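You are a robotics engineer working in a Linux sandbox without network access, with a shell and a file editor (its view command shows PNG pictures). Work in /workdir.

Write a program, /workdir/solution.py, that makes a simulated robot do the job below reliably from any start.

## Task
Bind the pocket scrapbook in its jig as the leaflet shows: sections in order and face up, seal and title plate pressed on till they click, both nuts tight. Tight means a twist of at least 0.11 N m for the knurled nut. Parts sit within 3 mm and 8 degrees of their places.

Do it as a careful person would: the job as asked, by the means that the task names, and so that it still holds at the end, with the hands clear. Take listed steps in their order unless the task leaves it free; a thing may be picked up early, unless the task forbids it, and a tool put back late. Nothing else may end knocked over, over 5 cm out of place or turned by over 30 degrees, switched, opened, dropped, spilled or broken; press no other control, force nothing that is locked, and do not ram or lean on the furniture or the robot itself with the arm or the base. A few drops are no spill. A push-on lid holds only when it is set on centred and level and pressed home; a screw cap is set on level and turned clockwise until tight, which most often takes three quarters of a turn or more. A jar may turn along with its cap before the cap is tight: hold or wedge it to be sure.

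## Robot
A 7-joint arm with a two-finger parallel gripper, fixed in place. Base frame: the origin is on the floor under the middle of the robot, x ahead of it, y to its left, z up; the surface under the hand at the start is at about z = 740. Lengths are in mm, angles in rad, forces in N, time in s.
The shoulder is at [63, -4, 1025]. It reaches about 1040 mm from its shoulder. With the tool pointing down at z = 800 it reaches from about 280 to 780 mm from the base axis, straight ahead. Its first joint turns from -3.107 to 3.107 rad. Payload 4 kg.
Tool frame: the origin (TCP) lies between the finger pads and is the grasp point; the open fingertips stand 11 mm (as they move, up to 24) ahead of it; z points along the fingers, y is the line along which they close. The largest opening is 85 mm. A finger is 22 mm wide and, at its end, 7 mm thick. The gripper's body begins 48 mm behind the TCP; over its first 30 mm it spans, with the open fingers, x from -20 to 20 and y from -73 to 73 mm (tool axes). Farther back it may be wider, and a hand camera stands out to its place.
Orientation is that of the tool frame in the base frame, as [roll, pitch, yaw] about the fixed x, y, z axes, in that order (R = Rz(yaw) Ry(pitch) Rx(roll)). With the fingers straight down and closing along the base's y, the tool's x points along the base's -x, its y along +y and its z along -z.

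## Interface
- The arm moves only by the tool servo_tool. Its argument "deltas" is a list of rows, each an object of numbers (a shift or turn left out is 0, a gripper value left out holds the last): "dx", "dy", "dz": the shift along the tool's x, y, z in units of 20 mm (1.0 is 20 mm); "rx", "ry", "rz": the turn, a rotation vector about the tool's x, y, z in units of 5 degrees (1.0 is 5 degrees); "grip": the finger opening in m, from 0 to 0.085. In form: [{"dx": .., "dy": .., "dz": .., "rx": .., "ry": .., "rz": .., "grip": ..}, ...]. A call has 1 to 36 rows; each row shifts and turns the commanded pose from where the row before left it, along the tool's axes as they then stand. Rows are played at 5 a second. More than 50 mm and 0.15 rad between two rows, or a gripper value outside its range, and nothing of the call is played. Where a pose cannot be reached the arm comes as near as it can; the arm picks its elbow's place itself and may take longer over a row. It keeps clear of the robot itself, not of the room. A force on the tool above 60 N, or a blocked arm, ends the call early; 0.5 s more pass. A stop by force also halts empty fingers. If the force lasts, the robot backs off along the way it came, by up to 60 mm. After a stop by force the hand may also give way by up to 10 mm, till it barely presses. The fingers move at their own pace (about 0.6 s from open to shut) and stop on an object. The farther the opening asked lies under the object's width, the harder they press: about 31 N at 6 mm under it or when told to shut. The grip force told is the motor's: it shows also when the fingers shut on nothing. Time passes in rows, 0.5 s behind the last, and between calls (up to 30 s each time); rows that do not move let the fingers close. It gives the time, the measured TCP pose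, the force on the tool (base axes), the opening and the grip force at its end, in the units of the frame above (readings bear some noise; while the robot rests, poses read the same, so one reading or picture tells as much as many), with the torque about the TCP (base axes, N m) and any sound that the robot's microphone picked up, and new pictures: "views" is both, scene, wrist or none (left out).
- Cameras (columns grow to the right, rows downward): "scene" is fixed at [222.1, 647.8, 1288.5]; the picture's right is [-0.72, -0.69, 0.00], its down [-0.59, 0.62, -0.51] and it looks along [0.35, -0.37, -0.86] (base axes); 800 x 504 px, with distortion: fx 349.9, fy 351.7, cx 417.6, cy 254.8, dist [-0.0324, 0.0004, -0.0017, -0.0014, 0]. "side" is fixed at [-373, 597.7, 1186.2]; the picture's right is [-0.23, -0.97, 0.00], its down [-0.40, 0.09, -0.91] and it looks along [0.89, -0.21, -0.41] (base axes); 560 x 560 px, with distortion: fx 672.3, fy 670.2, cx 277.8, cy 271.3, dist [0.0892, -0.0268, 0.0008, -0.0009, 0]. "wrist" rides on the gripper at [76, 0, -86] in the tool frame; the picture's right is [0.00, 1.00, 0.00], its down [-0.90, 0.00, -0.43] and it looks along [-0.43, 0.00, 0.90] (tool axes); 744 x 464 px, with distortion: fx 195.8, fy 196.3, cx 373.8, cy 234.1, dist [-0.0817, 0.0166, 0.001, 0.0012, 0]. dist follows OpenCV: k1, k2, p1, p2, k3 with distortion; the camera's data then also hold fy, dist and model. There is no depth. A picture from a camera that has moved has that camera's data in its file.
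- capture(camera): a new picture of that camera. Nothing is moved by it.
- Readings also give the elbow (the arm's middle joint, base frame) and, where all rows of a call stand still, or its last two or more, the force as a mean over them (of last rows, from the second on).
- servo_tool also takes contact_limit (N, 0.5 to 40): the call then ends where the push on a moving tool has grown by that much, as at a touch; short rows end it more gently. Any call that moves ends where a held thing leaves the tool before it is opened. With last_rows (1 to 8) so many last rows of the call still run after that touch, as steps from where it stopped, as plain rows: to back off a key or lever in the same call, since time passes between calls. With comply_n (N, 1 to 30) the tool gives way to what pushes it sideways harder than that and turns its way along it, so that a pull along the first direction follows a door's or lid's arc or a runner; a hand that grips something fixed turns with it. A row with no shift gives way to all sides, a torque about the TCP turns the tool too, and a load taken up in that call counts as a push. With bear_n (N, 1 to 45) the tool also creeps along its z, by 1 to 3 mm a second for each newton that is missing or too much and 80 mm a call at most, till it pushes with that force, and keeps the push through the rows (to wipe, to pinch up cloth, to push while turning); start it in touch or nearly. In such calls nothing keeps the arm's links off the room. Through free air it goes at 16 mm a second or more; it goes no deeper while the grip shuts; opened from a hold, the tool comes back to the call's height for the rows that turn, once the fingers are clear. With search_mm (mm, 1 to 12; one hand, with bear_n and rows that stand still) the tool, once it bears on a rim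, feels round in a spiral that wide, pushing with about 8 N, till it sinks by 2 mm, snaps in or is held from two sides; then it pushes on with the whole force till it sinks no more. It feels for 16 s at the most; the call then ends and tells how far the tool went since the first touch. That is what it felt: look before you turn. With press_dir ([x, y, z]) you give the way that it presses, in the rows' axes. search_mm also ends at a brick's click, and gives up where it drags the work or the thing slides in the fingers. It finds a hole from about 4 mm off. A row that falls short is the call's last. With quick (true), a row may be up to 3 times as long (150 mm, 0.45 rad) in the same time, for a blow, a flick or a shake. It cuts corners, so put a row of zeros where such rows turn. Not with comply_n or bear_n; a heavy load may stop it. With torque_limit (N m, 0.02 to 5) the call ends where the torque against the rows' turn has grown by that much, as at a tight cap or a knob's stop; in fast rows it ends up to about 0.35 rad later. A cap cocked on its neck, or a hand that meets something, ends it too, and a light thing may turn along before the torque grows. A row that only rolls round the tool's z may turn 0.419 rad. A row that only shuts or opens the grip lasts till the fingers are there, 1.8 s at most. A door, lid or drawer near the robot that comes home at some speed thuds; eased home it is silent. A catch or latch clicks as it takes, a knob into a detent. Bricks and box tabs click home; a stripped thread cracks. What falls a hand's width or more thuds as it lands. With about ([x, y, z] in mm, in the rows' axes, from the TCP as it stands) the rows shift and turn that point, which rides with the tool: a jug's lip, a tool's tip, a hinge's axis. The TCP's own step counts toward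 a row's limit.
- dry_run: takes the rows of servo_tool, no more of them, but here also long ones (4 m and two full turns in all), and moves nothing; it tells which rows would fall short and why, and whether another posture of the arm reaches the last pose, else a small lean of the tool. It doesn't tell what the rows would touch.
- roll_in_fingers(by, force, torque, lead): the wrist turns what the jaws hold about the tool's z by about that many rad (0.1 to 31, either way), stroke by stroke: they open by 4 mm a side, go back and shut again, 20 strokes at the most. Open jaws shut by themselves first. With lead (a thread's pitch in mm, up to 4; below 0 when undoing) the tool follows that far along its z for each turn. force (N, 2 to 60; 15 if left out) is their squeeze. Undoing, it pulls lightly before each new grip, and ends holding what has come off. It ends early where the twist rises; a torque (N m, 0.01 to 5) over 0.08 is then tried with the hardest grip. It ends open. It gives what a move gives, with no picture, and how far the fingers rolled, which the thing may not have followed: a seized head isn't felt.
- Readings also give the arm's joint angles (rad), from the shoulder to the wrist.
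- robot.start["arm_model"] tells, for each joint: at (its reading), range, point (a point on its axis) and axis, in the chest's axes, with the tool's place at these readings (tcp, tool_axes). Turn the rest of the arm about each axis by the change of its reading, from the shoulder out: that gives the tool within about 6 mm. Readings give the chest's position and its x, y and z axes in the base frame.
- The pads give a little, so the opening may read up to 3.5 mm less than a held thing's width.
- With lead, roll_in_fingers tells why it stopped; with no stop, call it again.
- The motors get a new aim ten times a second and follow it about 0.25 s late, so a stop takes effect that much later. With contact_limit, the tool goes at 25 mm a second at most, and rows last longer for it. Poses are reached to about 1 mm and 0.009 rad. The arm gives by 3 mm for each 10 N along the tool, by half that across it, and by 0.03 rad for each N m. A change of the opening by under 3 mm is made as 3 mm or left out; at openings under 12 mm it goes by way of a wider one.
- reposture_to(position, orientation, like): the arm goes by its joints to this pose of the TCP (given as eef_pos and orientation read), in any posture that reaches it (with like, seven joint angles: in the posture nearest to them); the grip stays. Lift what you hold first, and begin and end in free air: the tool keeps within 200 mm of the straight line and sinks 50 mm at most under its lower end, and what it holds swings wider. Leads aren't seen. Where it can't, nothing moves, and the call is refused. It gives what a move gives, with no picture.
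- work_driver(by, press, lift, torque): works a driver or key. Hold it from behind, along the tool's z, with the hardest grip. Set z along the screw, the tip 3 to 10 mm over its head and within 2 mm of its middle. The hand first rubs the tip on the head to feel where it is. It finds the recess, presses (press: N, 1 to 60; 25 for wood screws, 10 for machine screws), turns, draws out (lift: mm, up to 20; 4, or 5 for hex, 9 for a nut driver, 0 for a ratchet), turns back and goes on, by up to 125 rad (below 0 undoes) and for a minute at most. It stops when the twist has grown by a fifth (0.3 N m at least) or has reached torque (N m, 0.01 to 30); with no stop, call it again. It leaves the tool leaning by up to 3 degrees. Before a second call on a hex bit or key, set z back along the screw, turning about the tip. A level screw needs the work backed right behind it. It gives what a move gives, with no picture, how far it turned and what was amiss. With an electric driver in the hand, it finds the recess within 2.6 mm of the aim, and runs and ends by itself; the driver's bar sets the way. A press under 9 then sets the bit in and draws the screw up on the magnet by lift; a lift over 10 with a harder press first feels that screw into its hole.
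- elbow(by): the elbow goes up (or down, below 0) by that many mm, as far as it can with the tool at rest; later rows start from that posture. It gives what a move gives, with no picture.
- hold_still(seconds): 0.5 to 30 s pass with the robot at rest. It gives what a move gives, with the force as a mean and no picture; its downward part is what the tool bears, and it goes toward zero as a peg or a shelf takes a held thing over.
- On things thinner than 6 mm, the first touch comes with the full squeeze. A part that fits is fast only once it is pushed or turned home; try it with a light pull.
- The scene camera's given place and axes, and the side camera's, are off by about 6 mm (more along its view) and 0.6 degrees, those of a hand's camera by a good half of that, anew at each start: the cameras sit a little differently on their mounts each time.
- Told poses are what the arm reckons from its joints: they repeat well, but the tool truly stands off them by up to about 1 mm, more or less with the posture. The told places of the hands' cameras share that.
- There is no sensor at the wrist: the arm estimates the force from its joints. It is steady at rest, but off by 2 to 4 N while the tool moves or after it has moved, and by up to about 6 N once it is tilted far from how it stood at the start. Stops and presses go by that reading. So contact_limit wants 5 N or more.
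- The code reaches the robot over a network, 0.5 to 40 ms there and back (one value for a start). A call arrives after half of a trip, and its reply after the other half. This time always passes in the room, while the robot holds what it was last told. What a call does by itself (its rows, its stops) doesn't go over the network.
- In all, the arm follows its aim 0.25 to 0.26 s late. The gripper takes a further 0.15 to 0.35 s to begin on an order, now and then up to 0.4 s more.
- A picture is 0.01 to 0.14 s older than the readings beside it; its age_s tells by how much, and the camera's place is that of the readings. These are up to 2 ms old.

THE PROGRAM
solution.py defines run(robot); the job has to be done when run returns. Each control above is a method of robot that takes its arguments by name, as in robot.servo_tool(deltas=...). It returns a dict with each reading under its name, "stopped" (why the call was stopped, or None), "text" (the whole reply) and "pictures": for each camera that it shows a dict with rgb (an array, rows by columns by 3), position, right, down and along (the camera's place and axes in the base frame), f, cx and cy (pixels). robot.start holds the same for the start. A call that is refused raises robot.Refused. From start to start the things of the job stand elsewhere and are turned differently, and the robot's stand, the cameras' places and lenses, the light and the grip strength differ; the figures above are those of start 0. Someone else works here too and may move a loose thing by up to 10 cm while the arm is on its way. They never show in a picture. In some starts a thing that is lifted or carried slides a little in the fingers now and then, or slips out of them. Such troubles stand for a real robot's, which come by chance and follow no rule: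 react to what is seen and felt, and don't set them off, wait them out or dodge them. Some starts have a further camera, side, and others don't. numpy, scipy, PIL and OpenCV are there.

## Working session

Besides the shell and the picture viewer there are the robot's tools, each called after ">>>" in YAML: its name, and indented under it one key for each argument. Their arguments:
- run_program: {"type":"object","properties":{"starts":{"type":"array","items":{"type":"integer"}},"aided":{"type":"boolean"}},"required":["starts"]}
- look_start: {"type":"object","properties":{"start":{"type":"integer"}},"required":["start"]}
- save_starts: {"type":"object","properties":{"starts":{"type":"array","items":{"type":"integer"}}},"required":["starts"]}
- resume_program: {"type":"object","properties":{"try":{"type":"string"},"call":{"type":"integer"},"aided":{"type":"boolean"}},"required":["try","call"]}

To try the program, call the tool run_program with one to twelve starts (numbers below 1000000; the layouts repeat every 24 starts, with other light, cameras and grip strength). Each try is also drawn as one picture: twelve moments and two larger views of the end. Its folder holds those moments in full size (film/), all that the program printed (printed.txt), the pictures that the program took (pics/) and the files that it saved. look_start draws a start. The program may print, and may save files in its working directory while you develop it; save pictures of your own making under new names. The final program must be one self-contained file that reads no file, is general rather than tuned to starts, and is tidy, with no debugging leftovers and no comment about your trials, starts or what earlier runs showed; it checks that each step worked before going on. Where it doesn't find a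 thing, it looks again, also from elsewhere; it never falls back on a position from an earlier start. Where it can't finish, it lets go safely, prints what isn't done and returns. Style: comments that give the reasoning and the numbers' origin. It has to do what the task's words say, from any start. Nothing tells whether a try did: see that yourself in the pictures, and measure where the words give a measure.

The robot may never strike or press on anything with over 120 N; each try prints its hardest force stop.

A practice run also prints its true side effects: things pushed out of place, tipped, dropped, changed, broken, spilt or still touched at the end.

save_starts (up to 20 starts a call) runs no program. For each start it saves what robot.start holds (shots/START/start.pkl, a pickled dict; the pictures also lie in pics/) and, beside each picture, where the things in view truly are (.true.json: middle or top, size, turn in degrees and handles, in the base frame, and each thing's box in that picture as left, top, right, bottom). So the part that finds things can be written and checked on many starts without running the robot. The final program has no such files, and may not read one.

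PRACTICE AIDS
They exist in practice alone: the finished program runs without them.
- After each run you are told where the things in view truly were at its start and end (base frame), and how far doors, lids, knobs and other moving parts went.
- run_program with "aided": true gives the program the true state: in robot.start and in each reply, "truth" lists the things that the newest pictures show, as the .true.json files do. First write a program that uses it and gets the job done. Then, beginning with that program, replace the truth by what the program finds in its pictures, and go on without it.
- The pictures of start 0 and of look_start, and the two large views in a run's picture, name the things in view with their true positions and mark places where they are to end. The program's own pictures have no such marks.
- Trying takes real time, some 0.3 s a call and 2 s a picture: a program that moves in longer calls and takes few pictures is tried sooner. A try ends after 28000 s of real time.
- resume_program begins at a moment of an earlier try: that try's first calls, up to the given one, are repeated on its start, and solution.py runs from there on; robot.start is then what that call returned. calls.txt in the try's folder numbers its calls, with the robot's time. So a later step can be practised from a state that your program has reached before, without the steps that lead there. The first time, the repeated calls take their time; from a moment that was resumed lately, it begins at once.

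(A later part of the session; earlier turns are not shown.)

```bash
cd /workdir; cat src/30_parts.py
```

```text
# ---------------------------------------------------------------- the parts
# Sizes are measured on the kit. Each part's frame lies in the middle of its top face: x runs across the book,
# away from the spine, and y along the spine, toward the book's head.

TABLE, RACK_FLOOR, TRAY, RAILS, JIG_TOP = 740.0, 743.0, 746.0, 751.0, 758.0
POSTS = np.array([(-19.0, 35.0, 0.0), (-19.0, -35.0, 0.0)])
POST_HEIGHT = 63.0  # over the back cover's underside; the last 4 mm are a cone
BRACKET_HEIGHT = 4.8

JIG_PLATE = rectangle((50, 75), z=-0.8, piece=15)  # its rounded edge shows a little under the top
BRACKET = ((28.6, 54.7), (14.7, 54.7), (14.7, 62.7), (36.6, 62.7), (36.6, 36.7), (28.6, 36.7))
JIG_BRACKETS = joined(polygon([(sx * x, sy * y) for x, y in BRACKET], z=BRACKET_HEIGHT, sign=1)
                      for sx in (-1, 1) for sy in (-1, 1))

# Spreads for a fit (x, y, z in mm; roll, pitch, yaw in rad).
LYING = (4, 4, 4, 0.03, 0.03, 0.1)  # from one picture, which tells little of a tilt
ASKEW = (4, 4, 8, 0.12, 0.12, 0.1)
FLAT = (2, 2, 0.3, 0.002, 0.002, 0.1)  # on a surface of known height
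JUST_GRIPPED = (1, 1, 0.5, 0.015, 0.015, 0.03)
UNMOVED = (0.4, 0.4, 0.3, 0.003, 0.003, 0.005)
NEARBY = (3, 2, 1.5)  # pixels; a search so short doesn't stray onto the edges of things beneath


def jig_shape(eye):
    return JIG_BRACKETS.silhouette(eye, BRACKET_HEIGHT) + JIG_PLATE.upper_rim(eye)


def posts_shape(eye, low, high):
    return joined(rod(eye, post, low, high, 2.4, piece=5) for post in POSTS)


def holes(x):
    return joined(circle((x, y, 0), 2.9, 4, weight=1.5) for y in POSTS[:, 1])


def either_way(*values):
    return (0, *(sign * value for value in values for sign in (1, -1)))


def best(fits):
    return max(fits, key=lambda fit: fit.quality)


def hole_contrast(view, pose, x, y):
    """A hole's colour against the face round it, as a logarithm."""
    hole, face = (view.colours(pose, circle((x, y, 0), radius, 2)) for radius in (1.0, 5.3))
    return np.log(hole.mean(0) / np.median(face, 0))


class Part:
    """A kind of loose part: how it is seen and how it is held."""

    name = ""
    half, thick = (0.0, 0.0), 0.0
    place = (0.0, 0.0)  # in the book's frame
    flat = None  # its outline from above
    step = 1.3  # mm a pixel when a picture is searched for it; about what the hand camera gives from 250 mm
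    yaws = half_turn(3)  # 1.5 degrees off moves a board's corner by one such pixel
    flips = (0.0,)  # turns that the flat outline doesn't tell apart but the full shape does
    twins = (0.0,)  # turns that no picture tells apart
    spins = (0.0,)  # turns that make no difference to the part at all
    least = 0.5  # the quality from which a fit is believed
    tipping_rolls = (0.2, 0.4, 0.6, 0.9)  # rad; a fit finds its way from half the step between them
    rests = ((RAILS, 2.0), (RACK_FLOOR, 1.5), (TABLE, 2.0))  # usual heights, and from how near each is taken as true
    sides = (math.pi / 2, -math.pi / 2)  # where the hand camera may point, in the part's frame
    grip_at = (0.0, 0.0)
    width = 0.0  # between the jaws
    slack = 7.0  # between each open jaw and the part
    tips = -4.5  # the fingertips' height over the part's underside, where there is room for that
    stands = 0.0  # what stands up from its top face
    shifts = (0.0,)  # of the grip along the jaws
    rolls = (0.0,)  # degrees by which the jaws may stand askew to the part's sides
    most_level_roll = 4.0  # for a part that lies level; one finger then stands 4 mm lower on a board than the other
    most_pitch, most_roll = 6.0, 2.0  # degrees that the hand may lean when it sets the part in the book
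    most_shift = 12.0  # the gripper's links are 40 mm wide, and have to go between the posts

    @property
    def small(self):
        """One picture tells neither the distance nor the tilt of a small part."""
        return max(self.half) < 20

    def shape(self, eye):
        return self.flat.upper_rim(eye)

    def shapes(self):
        return [self.shape]

    def tint(self, view):
        return view

    def likeness(self, view, pose):
        """From 0 to 1: whether the colours at this pose are the part's. Edges alone fit many things."""
        return 1.0

    def fit(self, views, guess, sigma, reaches=(5, 3, 2, 1.5)):
        tinted = [self.tint(view) for view in views]
        fit = max((Fit(tinted, shape, guess, sigma, reaches) for shape in self.shapes()), key=lambda fit: fit.support)
        outlined = fit.support * min(1.0, fit.shown / 0.8)
        fit.quality = outlined * max(self.likeness(view, fit.pose) for view in views)
        fit.edges_alone = outlined - 0.2
        return fit

    def match(self, views, guess):
        return best(self.fit(views, guess.spun(flip), FLAT if self.small else LYING) for flip in self.flips)

    def hinged(self, pose):
        """Poses that keep one edge where pose has it, and swing the opposite one up or down."""
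        for axis, angles in ((0, self.tipping_rolls), (1, (0.15, 0.3, 0.45))):
            for way, angle in itertools.product((-1, 1), either_way(*angles)[1:]):
                hinge = Pose(way * self.half[axis] * heading(axis * math.pi / 2))
                yield pose @ hinge @ Pose(0 * UP, turn(angle * heading((1 - axis) * math.pi / 2))) @ hinge.inverse()

    def aslant(self, views, pose):
        """The best fit of a part that leans on something, from a level pose that has caught some of its edges."""
        return best(self.fit(views, guess.spun(flip), ASKEW) for guess in self.hinged(pose) for flip in self.flips)

    def distinct(self, fits, eye):
        """The best fit in each direction from the eye, best first."""
        kept = []
        for fit in sorted(fits, key=lambda fit: -fit.quality):
            if all(level_gap(fit.pose.along_sight(eye, k.pose.p[2]).p, k.pose.p) > min(self.half) for k in kept):
                kept.append(fit)
        return kept

    def sightings(self, view, centre, half, rests, known, fallen):
        """Fits of this part in a square of the picture. rests are heights it may lie on, known are earlier poses."""
        fits = [self.fit([view], pose, FLAT if self.small else LYING) for pose in known]
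        for fit in fits:  # glare or shade may hide the colours by which it was known before
            fit.quality = max(fit.quality, fit.edges_alone)
        for rest in rests:
            plan = Plan(self.tint(view), at_height(centre, rest + self.thick), half, self.step)
            guesses = plan.matches(self.flat, self.yaws, 0.3, min(self.half))
            fits += [self.match([view], guess) for guess in guesses]
        if fallen and not self.small:
            doubtful = [fit for fit in self.distinct(fits, view.camera.p) if fit.quality < 0.75]
            nearest = sorted(doubtful, key=lambda fit: level_gap(fit.pose.p, centre) / 300 - fit.quality)
            fits += [self.aslant([view], fit.pose) for fit in nearest[:4]]
        return [fit for fit in fits if fit.quality > self.least]

    def nearest(self, pose, other):
        """Of the poses that look the same as pose, the one turned most like other."""
        return min((pose.spun(turned) for turned in self.twins), key=lambda p: abs(wrap(p.yaw - other.yaw)))

    def centred(self, view, pose):
        return pose

    def resting(self, pose):
        """The height of its top, if it lies about flat on one of its usual rests."""
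        flat = pose.tilt < (0.1 if self.small else 0.04)
        tops = [rest + self.thick for rest, within in self.rests if flat and abs(pose.p[2] - self.thick - rest) < within]
        return tops[0] if tops else None

    def locate(self, views, guess):
        """The full pose from two pictures, the first from about straight above."""
        tilts = [0.12 if reach > 20 else 0.03 for reach in self.half[::-1]]  # a short side shows no tilt
        sigma, eye = (4, 4, 4, *tilts, 0.1), views[0].camera.p
        if self.small:
            above = self.centred(views[0], self.fit(views[:1], guess, FLAT).pose)
            heights = np.arange(max(above.p[2] - 14, TABLE + self.thick), above.p[2] + 15)
            z = max(heights, key=lambda z: self.fit(views[1:], above.along_sight(eye, z), UNMOVED, (1.5,)).quality)
            fit = self.fit(views, above.along_sight(eye, z), sigma, (2, 1.5))
            fit.pose = Pose.level(above.along_sight(eye, self.resting(fit.pose) or fit.pose.p[2]).p, fit.pose.yaw)
            return fit
        guesses = [guess.along_sight(eye, guess.p[2] + rise) for rise in (-3, 0, 3)]
        fit = best([self.fit(views, guess, sigma, (7, 5, 3, 2, 1.5))] + [self.fit(views, g, sigma, NEARBY) for g in guesses])
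        if fit.quality < 0.6:
            fit = best([fit, self.aslant(views, guess)])
        if self.resting(fit.pose):
            flat = fit.pose.along_sight(eye, self.resting(fit.pose))
            fit = self.fit(views, Pose.level(flat.p, flat.yaw), FLAT, NEARBY)
        return fit

    def firmest(self, views, pose, shifts, sigma):
        return max((self.fit(views, pose @ shift, sigma, NEARBY) for shift in shifts), key=lambda fit: fit.support)

    def in_jaws(self, view, pose, side):
        """The fit of a part that was held at pose, but may have slid in the jaws or turned between them."""
        along, across = heading(side), heading(side + math.pi / 2)
        shifts = [Pose(mm * UP) for mm in (0, -3, -6, 3)]
        if self.small:
            return self.firmest([view], pose, shifts, (0.3, 0.3, 1.5, 0.005, 0.005, 0.02))
        shifts += [Pose(mm * along) for mm in (-4, 4)] + [Pose(0 * UP, turn(a * across)) for a in (-0.14, -0.07, 0.07, 0.14)]
        return self.firmest([view], pose, shifts, np.r_[1 + 2 * np.abs(along[:2]), 1, 0.05 - 0.035 * np.abs(along[:2]), 0.03])

    def on_book(self, views, seat):
        """The fit of a board at its seat or stuck above it; if it isn't there, that of the board beneath."""
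        rises = (0, -self.thick, *range(4, round(JIG_TOP + POST_HEIGHT - seat.p[2]) + 6, 4))
        return self.firmest(views, seat, [Pose(rise * UP) for rise in rises], (1, 1, 1.5, 0.04, 0.06, 0.02))

    def corners(self):
        x, y = self.half
        return box_corners((-x, x), (-y, y), (0, -self.thick))

    def underside(self):
        xs, ys = (np.linspace(-reach, reach, math.ceil(reach / 2) + 1) for reach in self.half)
        return box_corners(xs, ys, (-self.thick,))


class Section(Part):
    half, thick, width = (27.0, 53.0), 4.4, 54.0
    flat = rectangle(half)
    flips = (0.0, math.pi)
    shifts = either_way(12, 24, 35, 45)
    rolls = either_way(2, 4, 8, 13, 19)

    def __init__(self, name):
        self.name = name

    def shape(self, eye):
        return self.flat.upper_rim(eye) + holes(POSTS[0, 0])

    def likeness(self, view, pose):
        """A busy print can pass for holes, so the margin between the holes must also be plain."""
        rgb, seen, _ = view.plan(pose @ Pose((POSTS[0, 0], 0, 0)), (5, 26), 1.0)
        grey = np.log(np.maximum(rgb.mean(-1), 0) + 40)
        busy = np.abs(cv2.GaussianBlur(grey, (0, 0), 0.8) - cv2.GaussianBlur(grey, (0, 0), 3))
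        pierced = max(np.abs(hole_contrast(view, pose, x, y)).max() for x, y, _ in POSTS)
        return ramp(busy[seen].mean() if seen.any() else 0.05, 0.2, 0.0) * ramp(pierced, -0.15, 0.25)


class FrontCover(Section):
    half, thick, width = (28.0, 54.0), 3.0, 56.0
    flat = rectangle(half)


class BackCover(Part):
    """It is taken by both posts: they stand clear of whatever the cover lies on or against."""

    name = "back cover"
    half, thick = (28.0, 54.0), 3.0
    paper = rectangle((24, 50), sign=-1)  # pale, inside a dark border
    border = rectangle((27.9, 53.8), sign=1, weight=0.5)
    flat = paper + border
    flips = (0.0, math.pi)
    sides = (0.0, math.pi)
    grip_at, width, slack, tips = (POSTS[0, 0], 0.0), 74.8, 5.1, 28.0
    stands = POST_HEIGHT - thick
    rolls = either_way(2)
    most_pitch = 30.0  # the posts keep the fingers well clear of the jig

    def board(self, eye):
        return self.paper + self.border.silhouette(eye, self.thick)

    def shape(self, eye):
        return self.board(eye) + posts_shape(eye, 2, 55)

    def likeness(self, view, pose):
        border, paper = (view.colours(pose, rectangle(half)).mean(-1) for half in ((26, 52), (20, 46)))
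        return ramp(np.percentile(border, 70) / np.median(paper), 0.8, 0.6)

    def match(self, views, guess):
        # A tilt swings the posts far out of place, so the board alone gives it first.
        guess = Fit(views, self.board, guess, ASKEW, (7, 5, 3, 2)).pose
        return best(self.fit(views, guess.spun(flip), LYING, (8, 5, 3, 2, 1.5)) for flip in self.flips)


class Strip(Part):
    name, place = "brass strip", (POSTS[0, 0], 0.0)
    half, thick, width, slack, tips = (8.0, 51.0), 3.0, 16.0, 4.5, -3.0
    flat = rectangle(half) + holes(0)
    twins = spins = (0.0, math.pi)
    tipping_rolls = ()
    shifts = either_way(12, 24, 40)
    rolls = either_way(4, 8, 12, 20, 30)
    most_level_roll, most_pitch, most_roll = 12.0, 10.0, 4.0  # it is narrow, so both fingers still reach it

    def shape(self, eye):
        return rectangle(self.half).upper_rim(eye) + holes(0)

    def likeness(self, view, pose):
        face = view.colours(pose, rectangle((4, 27)))
        brassy = ramp(np.percentile(face[:, 2] / face[:, 0], 30), 1.2, 0.6)
        return brassy * ramp(max(hole_contrast(view, pose, 0, y).mean() for y in POSTS[:, 1]), 0.0, -0.5)


class Emblem(Part):
    """What is pressed into a frame on the front cover. The jaws close along the spine, clear of the posts."""

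    step = 0.9
    rests = ((RAILS, 6.0), (RACK_FLOOR, 1.5), (TABLE, 2.0))  # their stands are as high as the rails
    sides = (0.0, math.pi)
    slack = 5.0
    tips = 0.5  # the fingers land on the frame, which stands 1.5 mm proud, when the emblem has just entered it
    most_pitch = 0.0


class Plate(Emblem):
    name, place = "title plate", (9.5, 24.0)
    half, thick, width = (15.0, 9.0), 5.0, 18.0
    label = rectangle((12.8, 6.9), sign=-1, piece=4, trim=1)
    flat = label
    yaws = half_turn(6)
    twins = (0.0, math.pi)

    def shape(self, eye):
        return self.label + rectangle(self.half, piece=5, weight=0.3).upper_rim(eye)

    def shapes(self):
        """In full glare the label and the rim burn out into one white patch."""
        return [self.shape, lambda eye: rectangle(self.half, piece=4, trim=1, sign=-1)]

    def centred(self, view, pose):
        """Glare on the rim passes for an end of the label, so the ends of the lettering decide."""
        grey = np.log(np.maximum(view.plan(pose, (18, 5), 0.25)[0].mean(-1), 0) + 10)
        across, along = np.abs(np.arange(-5, 5.1, 0.25)), np.abs(np.arange(-13, 13.1, 0.25))
        ink = np.abs(grey[across > 3.7].mean(0) - grey[across <= 2].mean(0))
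        scores = np.correlate(np.minimum(ink, np.median(ink[32:-32])), np.select([along > 11.1, along > 8], [-1.6, 1.0]))
        return pose @ Pose(((scores.argmax() - len(scores) // 2) * 0.25 - 0.3, 0, 0))  # it stands 0.3 mm to the right

    def likeness(self, view, pose):
        """A white label with dark lettering, in a brass rim that has much less blue in it."""
        paper, rim = (view.colours(pose, rectangle(half)) for half in ((11, 5), (14.2, 8.2)))
        lettering = view.colours(pose, line((-9, 0, 0), (9, 0, 0), UP, piece=4))
        whiter = np.median(paper[:, 2] / paper[:, 0]) - np.percentile(rim[:, 2] / rim[:, 0], 70)
        burnt_out = ramp(np.percentile(rim[:, 1], 60), 220, 250)
        return max(ramp(whiter, 0.0, 0.1), burnt_out) * ramp(lettering.mean() / np.median(paper.mean(-1)), 1.05, 0.9)


class Seal(Emblem):
    name, place = "seal", (9.5, -24.0)
    half, thick, width = (14.0, 14.0), 7.0, 28.0
    # The wax's radius every 15 degrees, with the bee upright. Its lobes tell how the seal is turned.
    radii = (12.7, 12.1, 11.7, 11.6, 11.5, 11.6, 11.5, 11.7, 12.4, 12.7, 12.0, 11.3,
             11.2, 12.9, 12.7, 11.6, 11.5, 11.8, 11.9, 11.8, 11.5, 11.4, 11.8, 12.5)
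    wax = polygon([r * heading(k * math.pi / 12) for k, r in enumerate(radii)], trim=0, sign=1)
    flat = circle((0, 0, 0), 11.9)
    yaws = (0.0,)

    def shape(self, eye):
        return self.wax.silhouette(eye, 4.0)

    def match(self, views, guess):
        return best(self.fit(views, guess.spun(angle), FLAT, NEARBY) for angle in 2 * half_turn(15))

    def nearest(self, pose, other):
        """The lobes are too faint to be told apart; they only refine a turn that is known to 15 degrees."""
        return Pose(pose.p, other.R)

    def likeness(self, view, pose):
        red, green, _ = view.colours(pose, circle((0, 0, 0), 9, 4)).T
        return ramp(np.percentile((red - green) / (red + 30), 20), 0.15, 0.35)

    def tint(self, view):
        """Red shows dark and all else pale, which hides the brass rim and the shadows beside the wax."""
        green_share = (view.rgb[..., 1:2] + 2) / (view.rgb[..., :1] + 2)
        return view.recoloured(np.repeat(20 + 400 * np.clip(green_share - 0.35, 0, 0.45), 3, -1))


class Nut(Part):
    name = "nut"
    half, thick, width = (8.0, 8.0), 10.5, 16.0
    bore = circle((0, 0, 0), 2.6, 4, sign=1, weight=1.5)
    flat = circle((0, 0, 0), 8) + bore
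    step = 0.9
    yaws = (0.0,)
    sides = spins = np.radians(np.arange(0, 360, 15))
    tips = 1.5
    most_pitch = 0.0

    def shape(self, eye):
        return circle((0, 0, 0), 8, 10).upper_rim(eye) + self.bore

    def likeness(self, view, pose):
        """A smooth face round a dark bore, and another colour beyond it on most sides."""
        face, beyond = (np.log(view.colours(pose, circle((0, 0, 0), radius, 4))) for radius in (5.3, 10.5))
        rough = np.abs(face - (np.roll(face, 1, 0) + np.roll(face, -1, 0)) / 2).mean()  # a gleam changes smoothly
        apart = np.percentile(np.abs(beyond - np.median(face, 0)).max(-1), 30)
        return ramp(hole_contrast(view, pose, 0, 0).mean(), -0.1, -0.4) * ramp(rough, 0.14, 0.07) * ramp(apart, 0, 0.15)


class TippedNut(Part):
    """A nut that has fallen on its side; x runs along its bore."""

    name = "tipped nut"
    half, thick, width = (5.25, 8.0), 15.4, 16.0
    flat = rectangle(half, piece=4, trim=1)
    step = 0.9
    yaws = half_turn(10)
    twins = spins = sides = (0.0, math.pi)
    tips = 2.0

    def shape(self, eye):
        middle, bore = -self.thick / 2 * UP, heading(0) * self.half[0]
        sight = unit((eye - middle) * (0, 1, 1))
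        across = np.cross(heading(0), sight)
        outlines = [line(middle + 8 * out - 0.8 * bore, middle + 8 * out + 0.8 * bore, out, 4) for out in (across, -across)]
        for end in (bore, -bore):  # of the end that faces the eye, the lower half makes the outline
            rim = [middle + end + 8 * (math.cos(a) * across + math.sin(a) * sight * np.sign((end - eye) @ end))
                   for a in np.linspace(0.4, math.pi - 0.4, 4)]
            outlines += [line(a, b, unit(end)) for a, b in zip(rim, rim[1:])]
        return joined(outlines)

    def likeness(self, view, pose):
        """Brass has much less blue in it than the wood or the table round it."""
        side, beyond = (view.colours(pose, rectangle(half, z=z, trim=0)) for half, z in (((3, 5), -2), ((11, 13), -8)))
        blue, round_about = np.percentile(side[:, 2] / side[:, 0], 40), np.percentile(beyond[:, 2] / beyond[:, 0], 25)
        return ramp(blue / round_about, 0.95, 0.7) * ramp(np.median(side[:, 1] / side[:, 0]), 0.4, 0.55)


BACK, STRIP, PLATE, SEAL, NUT, TIPPED_NUT = BackCover(), Strip(), Plate(), Seal(), Nut(), TippedNut()
# In the leaflet's order.
BOARDS = [Section(name + " section") for name in (
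    "road map", "marbled", "ledger", "bus ticket", "postage", "music", "blue patterned", "moth", "dictionary",
    "shell")] + [FrontCover("front cover")]
```

```bash
cd /workdir; cat src/40_book.py src/15_search.py; cat dev/log.py; cat dev/drop.py
```

```text
# ---------------------------------------------------------------- the book in its jig

class Book:
    """pose is the middle of the back cover's underside; it has 0.6 mm of play in the jig."""

    def __init__(self, pose):
        self.pose = pose
        self.layers = []  # what lies on the posts, from the back cover up
        self.emblems = []
        self.nuts = []  # the posts that have one

    @property
    def top(self):
        return sum(part.thick for part in self.layers)

    def stand_at(self, pose):
        self.pose = Pose.level(at_height(pose.p, JIG_TOP), pose.yaw)

    def seat(self, part):
        """Where the part goes next."""
        place = POSTS[len(self.nuts), :2] if part is NUT else part.place
        return self.pose @ Pose((*place, self.top + part.thick))

    def height_at(self, points, margin=0.0):
        """The top of the jig or the book, widened by margin, under each point; 0 beside them."""
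        x, y, _ = np.moveaxis(self.pose.local(points), -1, 0)
        wide, long = np.abs(x) - margin, np.abs(y) - margin
        tops = [JIG_TOP * ((wide < 50) & (long < 75)),
                (JIG_TOP + BRACKET_HEIGHT) * ((wide < 37) & (long < 63) & (np.abs(y) + margin > 36))]
        if self.layers:
            boards = sum(part.thick for part in self.layers if part is not STRIP)
            tops.append((JIG_TOP + boards) * ((wide < 28) & (long < 54)))
            tops += [(JIG_TOP + boards + part.thick) * (np.abs(x - part.place[0]) < part.half[0] + margin)
                     * (np.abs(y - part.place[1]) < part.half[1] + margin)
                     for part in self.emblems + [STRIP] * (STRIP in self.layers)]
            tops += [(JIG_TOP + POST_HEIGHT) * (np.hypot(x - px, y - py) < margin + (8 if k < len(self.nuts) else 2.5))
                     for k, (px, py, _) in enumerate(POSTS)]
        return np.max(tops, 0)

    def shape(self, eye):
        """The posts count most; what lies on them, and the jig, may be half a millimetre off."""
        jig = jig_shape(eye)
        if not self.layers:
            return jig
        middles = jig.points.mean(1)
        sight = (eye - middles) / (eye[2] - middles[:, 2:])
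        passing = middles + sight * (np.linspace(6, max(self.top, 6), 8)[:, None, None] - middles[:, 2:])
        hidden = ((np.abs(passing[..., 0]) < 29) & (np.abs(passing[..., 1]) < 55)).any(0)
        outlines = [jig.only(~hidden).moved(0, 0.15), posts_shape(eye, self.top + 1, POST_HEIGHT - 5)]
        for layer in range(len(self.layers) - 1 - (self.layers[-1] is STRIP), len(self.layers)):
            part = self.layers[layer]
            origin = np.array([*part.place, sum(p.thick for p in self.layers[:layer + 1])])
            rim = part.board(eye - origin) if part is BACK else rectangle(part.half).upper_rim(eye - origin)
            outlines.append(rim.moved(origin, 0.4))
        return joined(outlines)

    def fit(self, views, guess):
        return Fit(views, self.shape, guess, (3, 3, 0.7, 0.001, 0.001, 0.05))

    def search(self, views):
        """The best fit within 200 mm of where it stood."""
        outlines = [(JIG_PLATE + JIG_BRACKETS if self.top < 15 else JIG_PLATE, 1.0)]
        outlines += [(rectangle(BACK.half), self.top)] * bool(self.layers)
        guesses, yaws = [self.pose], self.pose.yaw + half_turn(3) - math.pi / 2
        for view, (outline, height) in itertools.product(views, outlines):
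            plan = Plan(view, at_height(self.pose.p, JIG_TOP + height), 270, 1.3)
            guesses += [pose.at_height(JIG_TOP) for pose in plan.matches(outline, yaws, 0.2, 25, 4)]
        fits = [Fit(views, self.shape, guess, (5, 5, 0.7, 0.001, 0.001, 0.1), (8, 5, 3, 2, 1.5)) for guess in guesses]
        return max(fits, key=lambda fit: fit.support * min(fit.shown, 0.7))

    def on_posts(self, part, pose):
        """Whether the posts go through the holes of a board at this pose."""
        seat, own = self.seat(part), POSTS - (*part.place, 0)
        return all(level_gap(hole, post) < 3 for hole, post in zip(part.nearest(pose, seat)(own), seat(own)))

    def explains(self, part, pose, eye):
        """Whether what looks like a loose part at this pose, seen from eye, is rather the jig or the book."""
        under = self.height_at(pose.p, -3)
        if pose.p[2] < min(under, JIG_TOP + self.top) - 2:
            return True
        top = JIG_TOP + self.top
        if part in (NUT, TIPPED_NUT):
            sight = [self.pose.local(pose.along_sight(eye, z).p) for z in np.linspace(top, JIG_TOP + POST_HEIGHT, 4)]
            return any(level_gap(point, post) < 9 for point in sight for post in POSTS)
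        return part in BOARDS and level_gap(pose.along_sight(eye, top).p, self.pose.p) < 8 and pose.p[2] < top + 2.5


# ---------------------------------------------------------------- searching pictures

class Plan:
    """A picture redrawn from above on a level plane, to be searched for outlines."""

    def __init__(self, view, centre, half, step):
        self.view, self.step = view, step
        self.rgb, self.seen, self.points = view.plan(Pose(centre), (half, half), step)
        # Very flat lines of sight smear the picture beyond use.
        sight = view.camera.p - self.points
        self.seen &= sight[..., 2] > 0.42 * np.linalg.norm(sight, axis=-1)
        smooth = cv2.GaussianBlur(self.rgb, (0, 0), 0.7)
        level = smooth.mean(-1, keepdims=True) + 40
        gx, gy = (cv2.Sobel(smooth, cv2.CV_32F, dx, 1 - dx) / 8 / level for dx in (1, 0))
        self.steepness = np.sqrt((gx * gx + gy * gy).mean(-1))
        # An edge's direction as a doubled angle is the same for either sense of the step, and sums to
        # nothing over a pattern. Its length nears 1 for a clear edge, however strong.
        scale = self.seen / (self.steepness ** 2 + 0.025 ** 2)
        self.field = [cv2.GaussianBlur((part.mean(-1) * scale).astype(np.float32), (0, 0), 0.6)
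                      for part in (gx * gx - gy * gy, 2 * gx * gy)]

    def scores(self, outline, yaw):
        """For each place, the mean agreement of the edges there with the outline at this yaw (1 at best)."""
        R = turn(UP * yaw)
        points = outline.points.reshape(-1, 3) @ R.T
        angle = np.arctan2(*(outline.out.reshape(-1, 3) @ R.T)[:, 1::-1].T)
        weight = np.repeat(outline.weight, SAMPLES) / outline.weight.sum() / SAMPLES
        cells = np.round(points[:, 1::-1] / self.step).astype(int)
        half = np.abs(cells).max(0)
        total = 0
        for part, wave in zip(self.field, (np.cos, np.sin)):
            kernel = np.zeros(2 * half + 1, np.float32)
            np.add.at(kernel, tuple((cells + half).T), weight * wave(2 * angle))
            total = total + cv2.filter2D(part, -1, kernel, borderType=cv2.BORDER_CONSTANT)
        return total

    def score(self, outline, pose):
        return self.scores(outline, pose.yaw).flat[np.linalg.norm(self.points - pose.p, axis=-1).argmin()]

    def matches(self, outline, yaws, least, apart, most=12):
        """The best places and yaws for a flat outline, at least apart mm from each other."""
        best, which = np.full(self.seen.shape, -1.0, np.float32), np.zeros(self.seen.shape)
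        for yaw in yaws:
            scores = self.scores(outline, yaw)
            which[scores > best] = yaw
            best = np.maximum(best, scores)
        found = []
        while len(found) < most and best.max() > least:
            cell = np.unravel_index(best.argmax(), best.shape)
            found.append(Pose.level(self.points[cell], which[cell]))
            cv2.circle(best, (int(cell[1]), int(cell[0])), round(apart / self.step), -1.0, -1)
        return found


def half_turn(step_degrees):
    return np.radians(np.arange(0, 180, step_degrees))


# ---- dev logging
import json,os,sys,time,traceback
np.set_printoptions(precision=2,suppress=True,linewidth=200)
_n=[0]; _J=[None]; _L=open('log.txt','w')
def log(*a):
    j=_J[0]; print(f"[{j.arm.reply['time_s']:.0f} c{j.arm.calls} v{_n[0]}]" if j else '',*a,file=_L,flush=True)
def save(view,tag,arm=None):
    f=f'v{_n[0]:03d}_{tag}'; _n[0]+=1
    cv2.imwrite(f+'.png',view.rgb[...,::-1].astype(np.uint8),[cv2.IMWRITE_PNG_COMPRESSION,1])
    R=view.told.R
    d=dict(position=view.told.p.tolist(),right=R[:,0].tolist(),down=R[:,1].tolist(),along=R[:,2].tolist(),f=view.focal[0],fy=view.focal[1],cx=view.middle[0],cy=view.middle[1],dist=view.dist.tolist(),opening=view.opening)
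    d.update(eef=view.tool.p.tolist(),ori=Rotation.from_matrix(view.tool.R).as_euler('xyz').tolist(),mount=list(map(float,arm.mount)))
    json.dump(d,open(f+'.json','w')); view.name=f; return view
def P(p,ref=None):
    if ref is None and _J[0].book: ref=_J[0].stock.layout if _J[0].stock else _J[0].book.pose
    q=ref.inverse()@p if ref else p
    return f"({q.p[0]:.1f},{q.p[1]:.1f},{p.p[2]:.1f} y{math.degrees(q.yaw):.1f} t{math.degrees(q.tilt):.1f})"
def hook(cls,name,after=None,before=None):
    old=getattr(cls,name) if cls else globals()[name]
    def new(*a,**k):
        if before: before(*a,**k)
        r=old(*a,**k)
        if after: after(r,*a,**k)
        return r
    if cls: setattr(cls,name,new)
    else: globals()[name]=new
Arm.calls=-1
def _read(r,self,reply):
    self.calls+=1
    if self.stopped and 'as much as was asked' not in self.stopped: log('STOP',self.stopped[:110],P(self.pose),reply['force'],self.opening)
    if 'heard' in reply.get('text',''): log('HEARD',[l for l in reply['text'].splitlines() if 'heard' in l],reply['force'])
hook(Arm,'read',_read)
def _look(r,self):
    self.calls+=1; f=sys._getframe(2); f=f.f_back if f.f_code.co_name=='look_from' else f
    save(r,f.f_code.co_name,self)
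hook(Arm,'look',_look)
def _init(r,self,robot): _J[0]=self
hook(Job,'__init__',_init)
hook(Job,'calibrate',lambda r,self,*a:log('cal',r,self.book.pose.p,round(math.degrees(self.book.pose.yaw),2),self.arm.mount*[1,1,1,57.3,57.3,57.3]))
hook(Job,'attempt',before=lambda self,step,*a:log('==',step.__name__,*[getattr(x,'name',x) for x in a],f'cpu {time.process_time():.0f}'))
def _ci(r,self,part):
    t,g=r; log(' grasp',part.name,P(t.pose),'side',round(math.degrees(g.side)),'lean',np.degrees(stance(g.tool)[1][:2]).round(),'roll',round(math.degrees(stance(g.over(t.pose))[0])),'cover',round(g.cover,1),'open',g.opening,'at',g.over(Pose((0,0,0)))((0,0,fingertip(g.width)))[:2].round(),'doubt',round(t.doubt(part),1))
hook(Job,'close_in',_ci)
_D=open('data.jsonl','w')
def rec(kind,view,part,pose,**k):
    print(json.dumps(dict(kind=kind,view=view.name,part=part.name,p=pose.p.tolist(),R=pose.R.tolist(),table=_J[0].stock.table.tolist(),**k)),file=_D,flush=True)
def _me(r,part,views,guess):
    log('  locate q',round(r.quality,2),P(r.pose),'from',P(guess))
    for v in views: rec('measure',v,part,r.pose,q=r.quality)
hook(Part,'locate',_me)
def _note(r,self,view,part,centre,half,rests):
    for t in r: rec('note',view,part,t.pose,q=t.quality)
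    if part not in BOARDS or part in self.last_seen: log('  note',part.name,[(P(t.pose),round(float(t.quality),2)) for t in r])
hook(Stock,'note',_note)
def _sb(r,self):
    for b in BOARDS:
        t=self.stock.likeliest(b)
        log('  ',b.name,*((P(t.pose),'q',round(t.quality,2),'doubt',round(t.doubt(b),1),'next',round(min(t.doubt(o) for o in BOARDS if o is not b),1),'rival',round(min(o.doubt(b) for o in self.stock.boards if o is not t),1)) if t else ('NONE',)))
    nm=self.stock.named(BOARDS[0]).values(); log('   tracks',len(self.stock.boards),'bare',len(self.stock.bare),'false',[(P(t.pose),round(float(t.quality),2),round(min(t.doubt(b) for b in BOARDS))) for t in self.stock.boards if t not in nm])
hook(Job,'survey_boards',_sb)
hook(Stock,'unclear',lambda r,self:r and log('  unclear',[P(t.pose) for t in r]))
_F=[]
hook(Part,'in_jaws',lambda r,part,view,pose,side:_F.__setitem__(slice(None),[view,r]))
hook(Part,'fit',lambda r,part,views,guess,sigma,*a:(sigma is JUST_GRIPPED or sigma is UNMOVED) and _S.__setitem__(0,r))
_S=[None]
def _ch(r,self,first=False):
    d=self.grasp.tool@self.held; e=self.grasp.tool@self.seen
    log('  hold' if not r else '  hold MOVED',d.p,np.degrees(turn_vector(d.R)),*(('seen',e.p) if self.grasp.part.small else ()),'sup',round(_S[0].support,2),round(_F[1].support,2),'op',self.arm.opening)
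    rec('held',_F[0],self.grasp.part,self.arm.pose@self.seen,q=_S[0].quality)
hook(Job,'check_hold',_ch)
def _sa(self,pose): log('  book',P(pose))
hook(Book,'stand_at',before=_sa)
hook(Book,'search',lambda r,self,views:log('  search',P(r.pose),round(r.support,2),round(r.shown,2)))
hook(Book,'fit',lambda r,self,views,guess:r.support<0.65 and log('  bookfit WEAK',len(views),P(r.pose),round(r.support,2),round(r.shown,2)))
def _ob(r,part,views,seat):
    d=seat.inverse()@r.pose; log('  on_book',d.p,np.degrees(turn_vector(d.R)),'sup',round(r.support,2),'q',round(r.quality,2))
hook(Part,'on_book',_ob)
def _feel(r,self,goal,**k):
    if r or sys._getframe(2).f_code.co_name not in('reach_down','recover'): log('  feel',sys._getframe(2).f_code.co_name,r,'above goal',round(self.pose.p[2]-goal.p[2],1),'side',(self.pose.p-goal.p)[:2],'F',self.reply['force'])
hook(Arm,'feel',_feel)
hook(Arm,'bear',lambda r,self,force,**k:log('  bear',force,P(self.pose),self.reply['force'],self.clicked,*([self.reply['text'].splitlines()[:3]] if k else [])))
hook(Arm,'roll',lambda r,self,**k:log('  roll',P(self.pose),self.reply['ft_torque'],[l for l in self.reply['text'].splitlines() if any(w in l for w in('rolled','stroke','stopped'))]))
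hook(Job,'set_aside',lambda r,self:log(' SET ASIDE at',P(self.track.pose)))
hook(Job,'drag',before=lambda self,part,track:log(' DRAG',part.name,P(track.pose)))
hook(Job,'stand_up',before=lambda self:log(' STAND UP'))
hook(Arm,'wipe',lambda r,self,way,force:log('  wiped',way,P(self.pose),self.reply['force']))
hook(Arm,'grip',lambda r,self,opening:sys._getframe(2).f_code.co_name=='take' and log('  grip',round(opening),self.opening,self.reply['force']))
hook(Job,'refind_book',before=lambda *a:log(' REFIND BOOK'))
hook(Job,'touch',lambda r,self,point:log(' TOUCH',round(r,1)))
hook(Job,'reach_down',lambda r,self,track,grasp:(not r or grasp.part.small or grasp.cover<6) and log('  reach_down',r,P(track.pose),'over goal',round(track.pose.local(self.arm.pose.p)[2]-grasp.tool.p[2],1)))
hook(Job,'offer',lambda r,self,part,height,nudge=(0,0,0):(any(nudge) or part.small) and log('  offer',nudge,P(self.arm.pose),'goal',P(r)))
hook(Stock,'forget',lambda r,self,part,track:sys._getframe(2).f_code.co_name!='take' and log('  FORGET',part.name,P(track.pose)))
hook(Job,'recover',before=lambda self:log(' recover',type(sys.exc_info()[1]).__name__,P(self.arm.pose),self.arm.opening))
hook(Arm,'straighten',lambda r,self:log('  straighten swivel',round(self.swivel(),2)))
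hook(Job,'nut_is_on',lambda r,self:r and log('  NUT IS ON'))
hook(Arm,'raise_elbow',before=lambda self:abs(self.swivel())>.35 and log('  elbow',round(self.swivel(),2)))
_oi=Setback.__init__
def _si(self,m): log('SETBACK',m); _oi(self,m)
Setback.__init__=_si
_run=run
def run(robot):
    for name in ('servo_tool','roll_in_fingers','capture'):
        def wrapped(_f=getattr(robot,name),**k):
            try: return _f(**k)
            except robot.Refused as e: log('REFUSED',e); raise
        try: setattr(robot,name,wrapped)
        except Exception: pass
    try: _run(robot)
    except Exception: log(traceback.format_exc()); raise
    log('END',f'cpu {time.process_time():.0f}')


# ---- dev harness: drops parts on purpose, logs the truth, and goes on after a failed step
DROP=0.6
_rng=[None]; _budget=[None]; _dropped=set(); _T=open('truth.jsonl','w'); _want=[None]
def _took(r,self,part):
    key=(part,len(self.book.nuts))
    _budget[0]=int(_rng[0].integers(2,75)) if key not in _dropped and _rng[0].random()<DROP and part is not TIPPED_NUT else None
    _dropped.add(key)
hook(Job,'take',_took)
hook(Job,'let_go',before=lambda self:_budget.__setitem__(0,None))
_TN={'seal':'bee seal medallion','brass strip':'brass spine strip'}
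def run(robot):
    _rng[0]=np.random.default_rng(int(abs(robot.start['pictures']['scene']['position'][0])*1000))
    servo,capture=robot.servo_tool,robot.capture
    def dropping(deltas,**k):
        j=_J[0]
        if _budget[0] is None or not j.grasp: return servo(deltas=deltas,**k)
        if _budget[0]>=len(deltas) or 'bear_n' in k:
            _budget[0]=max(_budget[0]-len(deltas),0); return servo(deltas=deltas,**k)
        n,_budget[0]=_budget[0],None
        rows=[dict(r) for r in deltas[:n+3]]; rows[n]['grip']=min(j.grasp.width+9,85)/1000
        servo(deltas=rows,**k); servo(deltas=[{},{}]); j.arm.calls+=2
        r=dict(servo(deltas=[{}])); r['stopped']='the held thing left the tool (injected)'; _want[0]=[j.grasp.part,1]
        log('DROPPED',j.grasp.part.name,'book top',round(j.book.top),'in',[f.name for f in traceback.extract_stack() if f.name in('carry','settle','feel','put_down','approach','offer')])
        return r
    def looking(**k):
        r=capture(**k); T=r.get('truth')
        if T:
            print(json.dumps(dict(view=_n[0],truth=T)),file=_T,flush=True)
            if _want[0] and _want[0][1]:
                for t in (T.values() if isinstance(T,dict) else T):
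                    if t['name']==_TN.get(_want[0][0].name,_want[0][0].name):
                        _want[0][1]=0; log('  TRUTH',P(Pose.level(t['centre'],math.radians(t['yaw']))),'tilt',t['tilt'],t['foot_top_z'])
        return r
    robot.servo_tool,robot.capture=dropping,looking
    job=Job(robot); failed=[]
    steps=[(job.find_jig,),(job.lay_back_cover,),(job.survey_boards,),*((job.thread,b) for b in BOARDS),(job.press_on,PLATE),(job.press_on,SEAL),(job.thread,STRIP),(job.screw_on_nut,),(job.screw_on_nut,)]
    for k,step in enumerate(steps):
        try: trouble=job.attempt(*step)
        except Exception: log(traceback.format_exc()); trouble='exception'; job.recover()
        if trouble:
            log('FAILED',trouble); failed.append(getattr(step[-1],'name',step[0].__name__)); job.failed.clear(); job.withdraw()
            if k<3: break
    job.withdraw(); log('END',f'cpu {time.process_time():.0f}'); print('failed:',failed)
```

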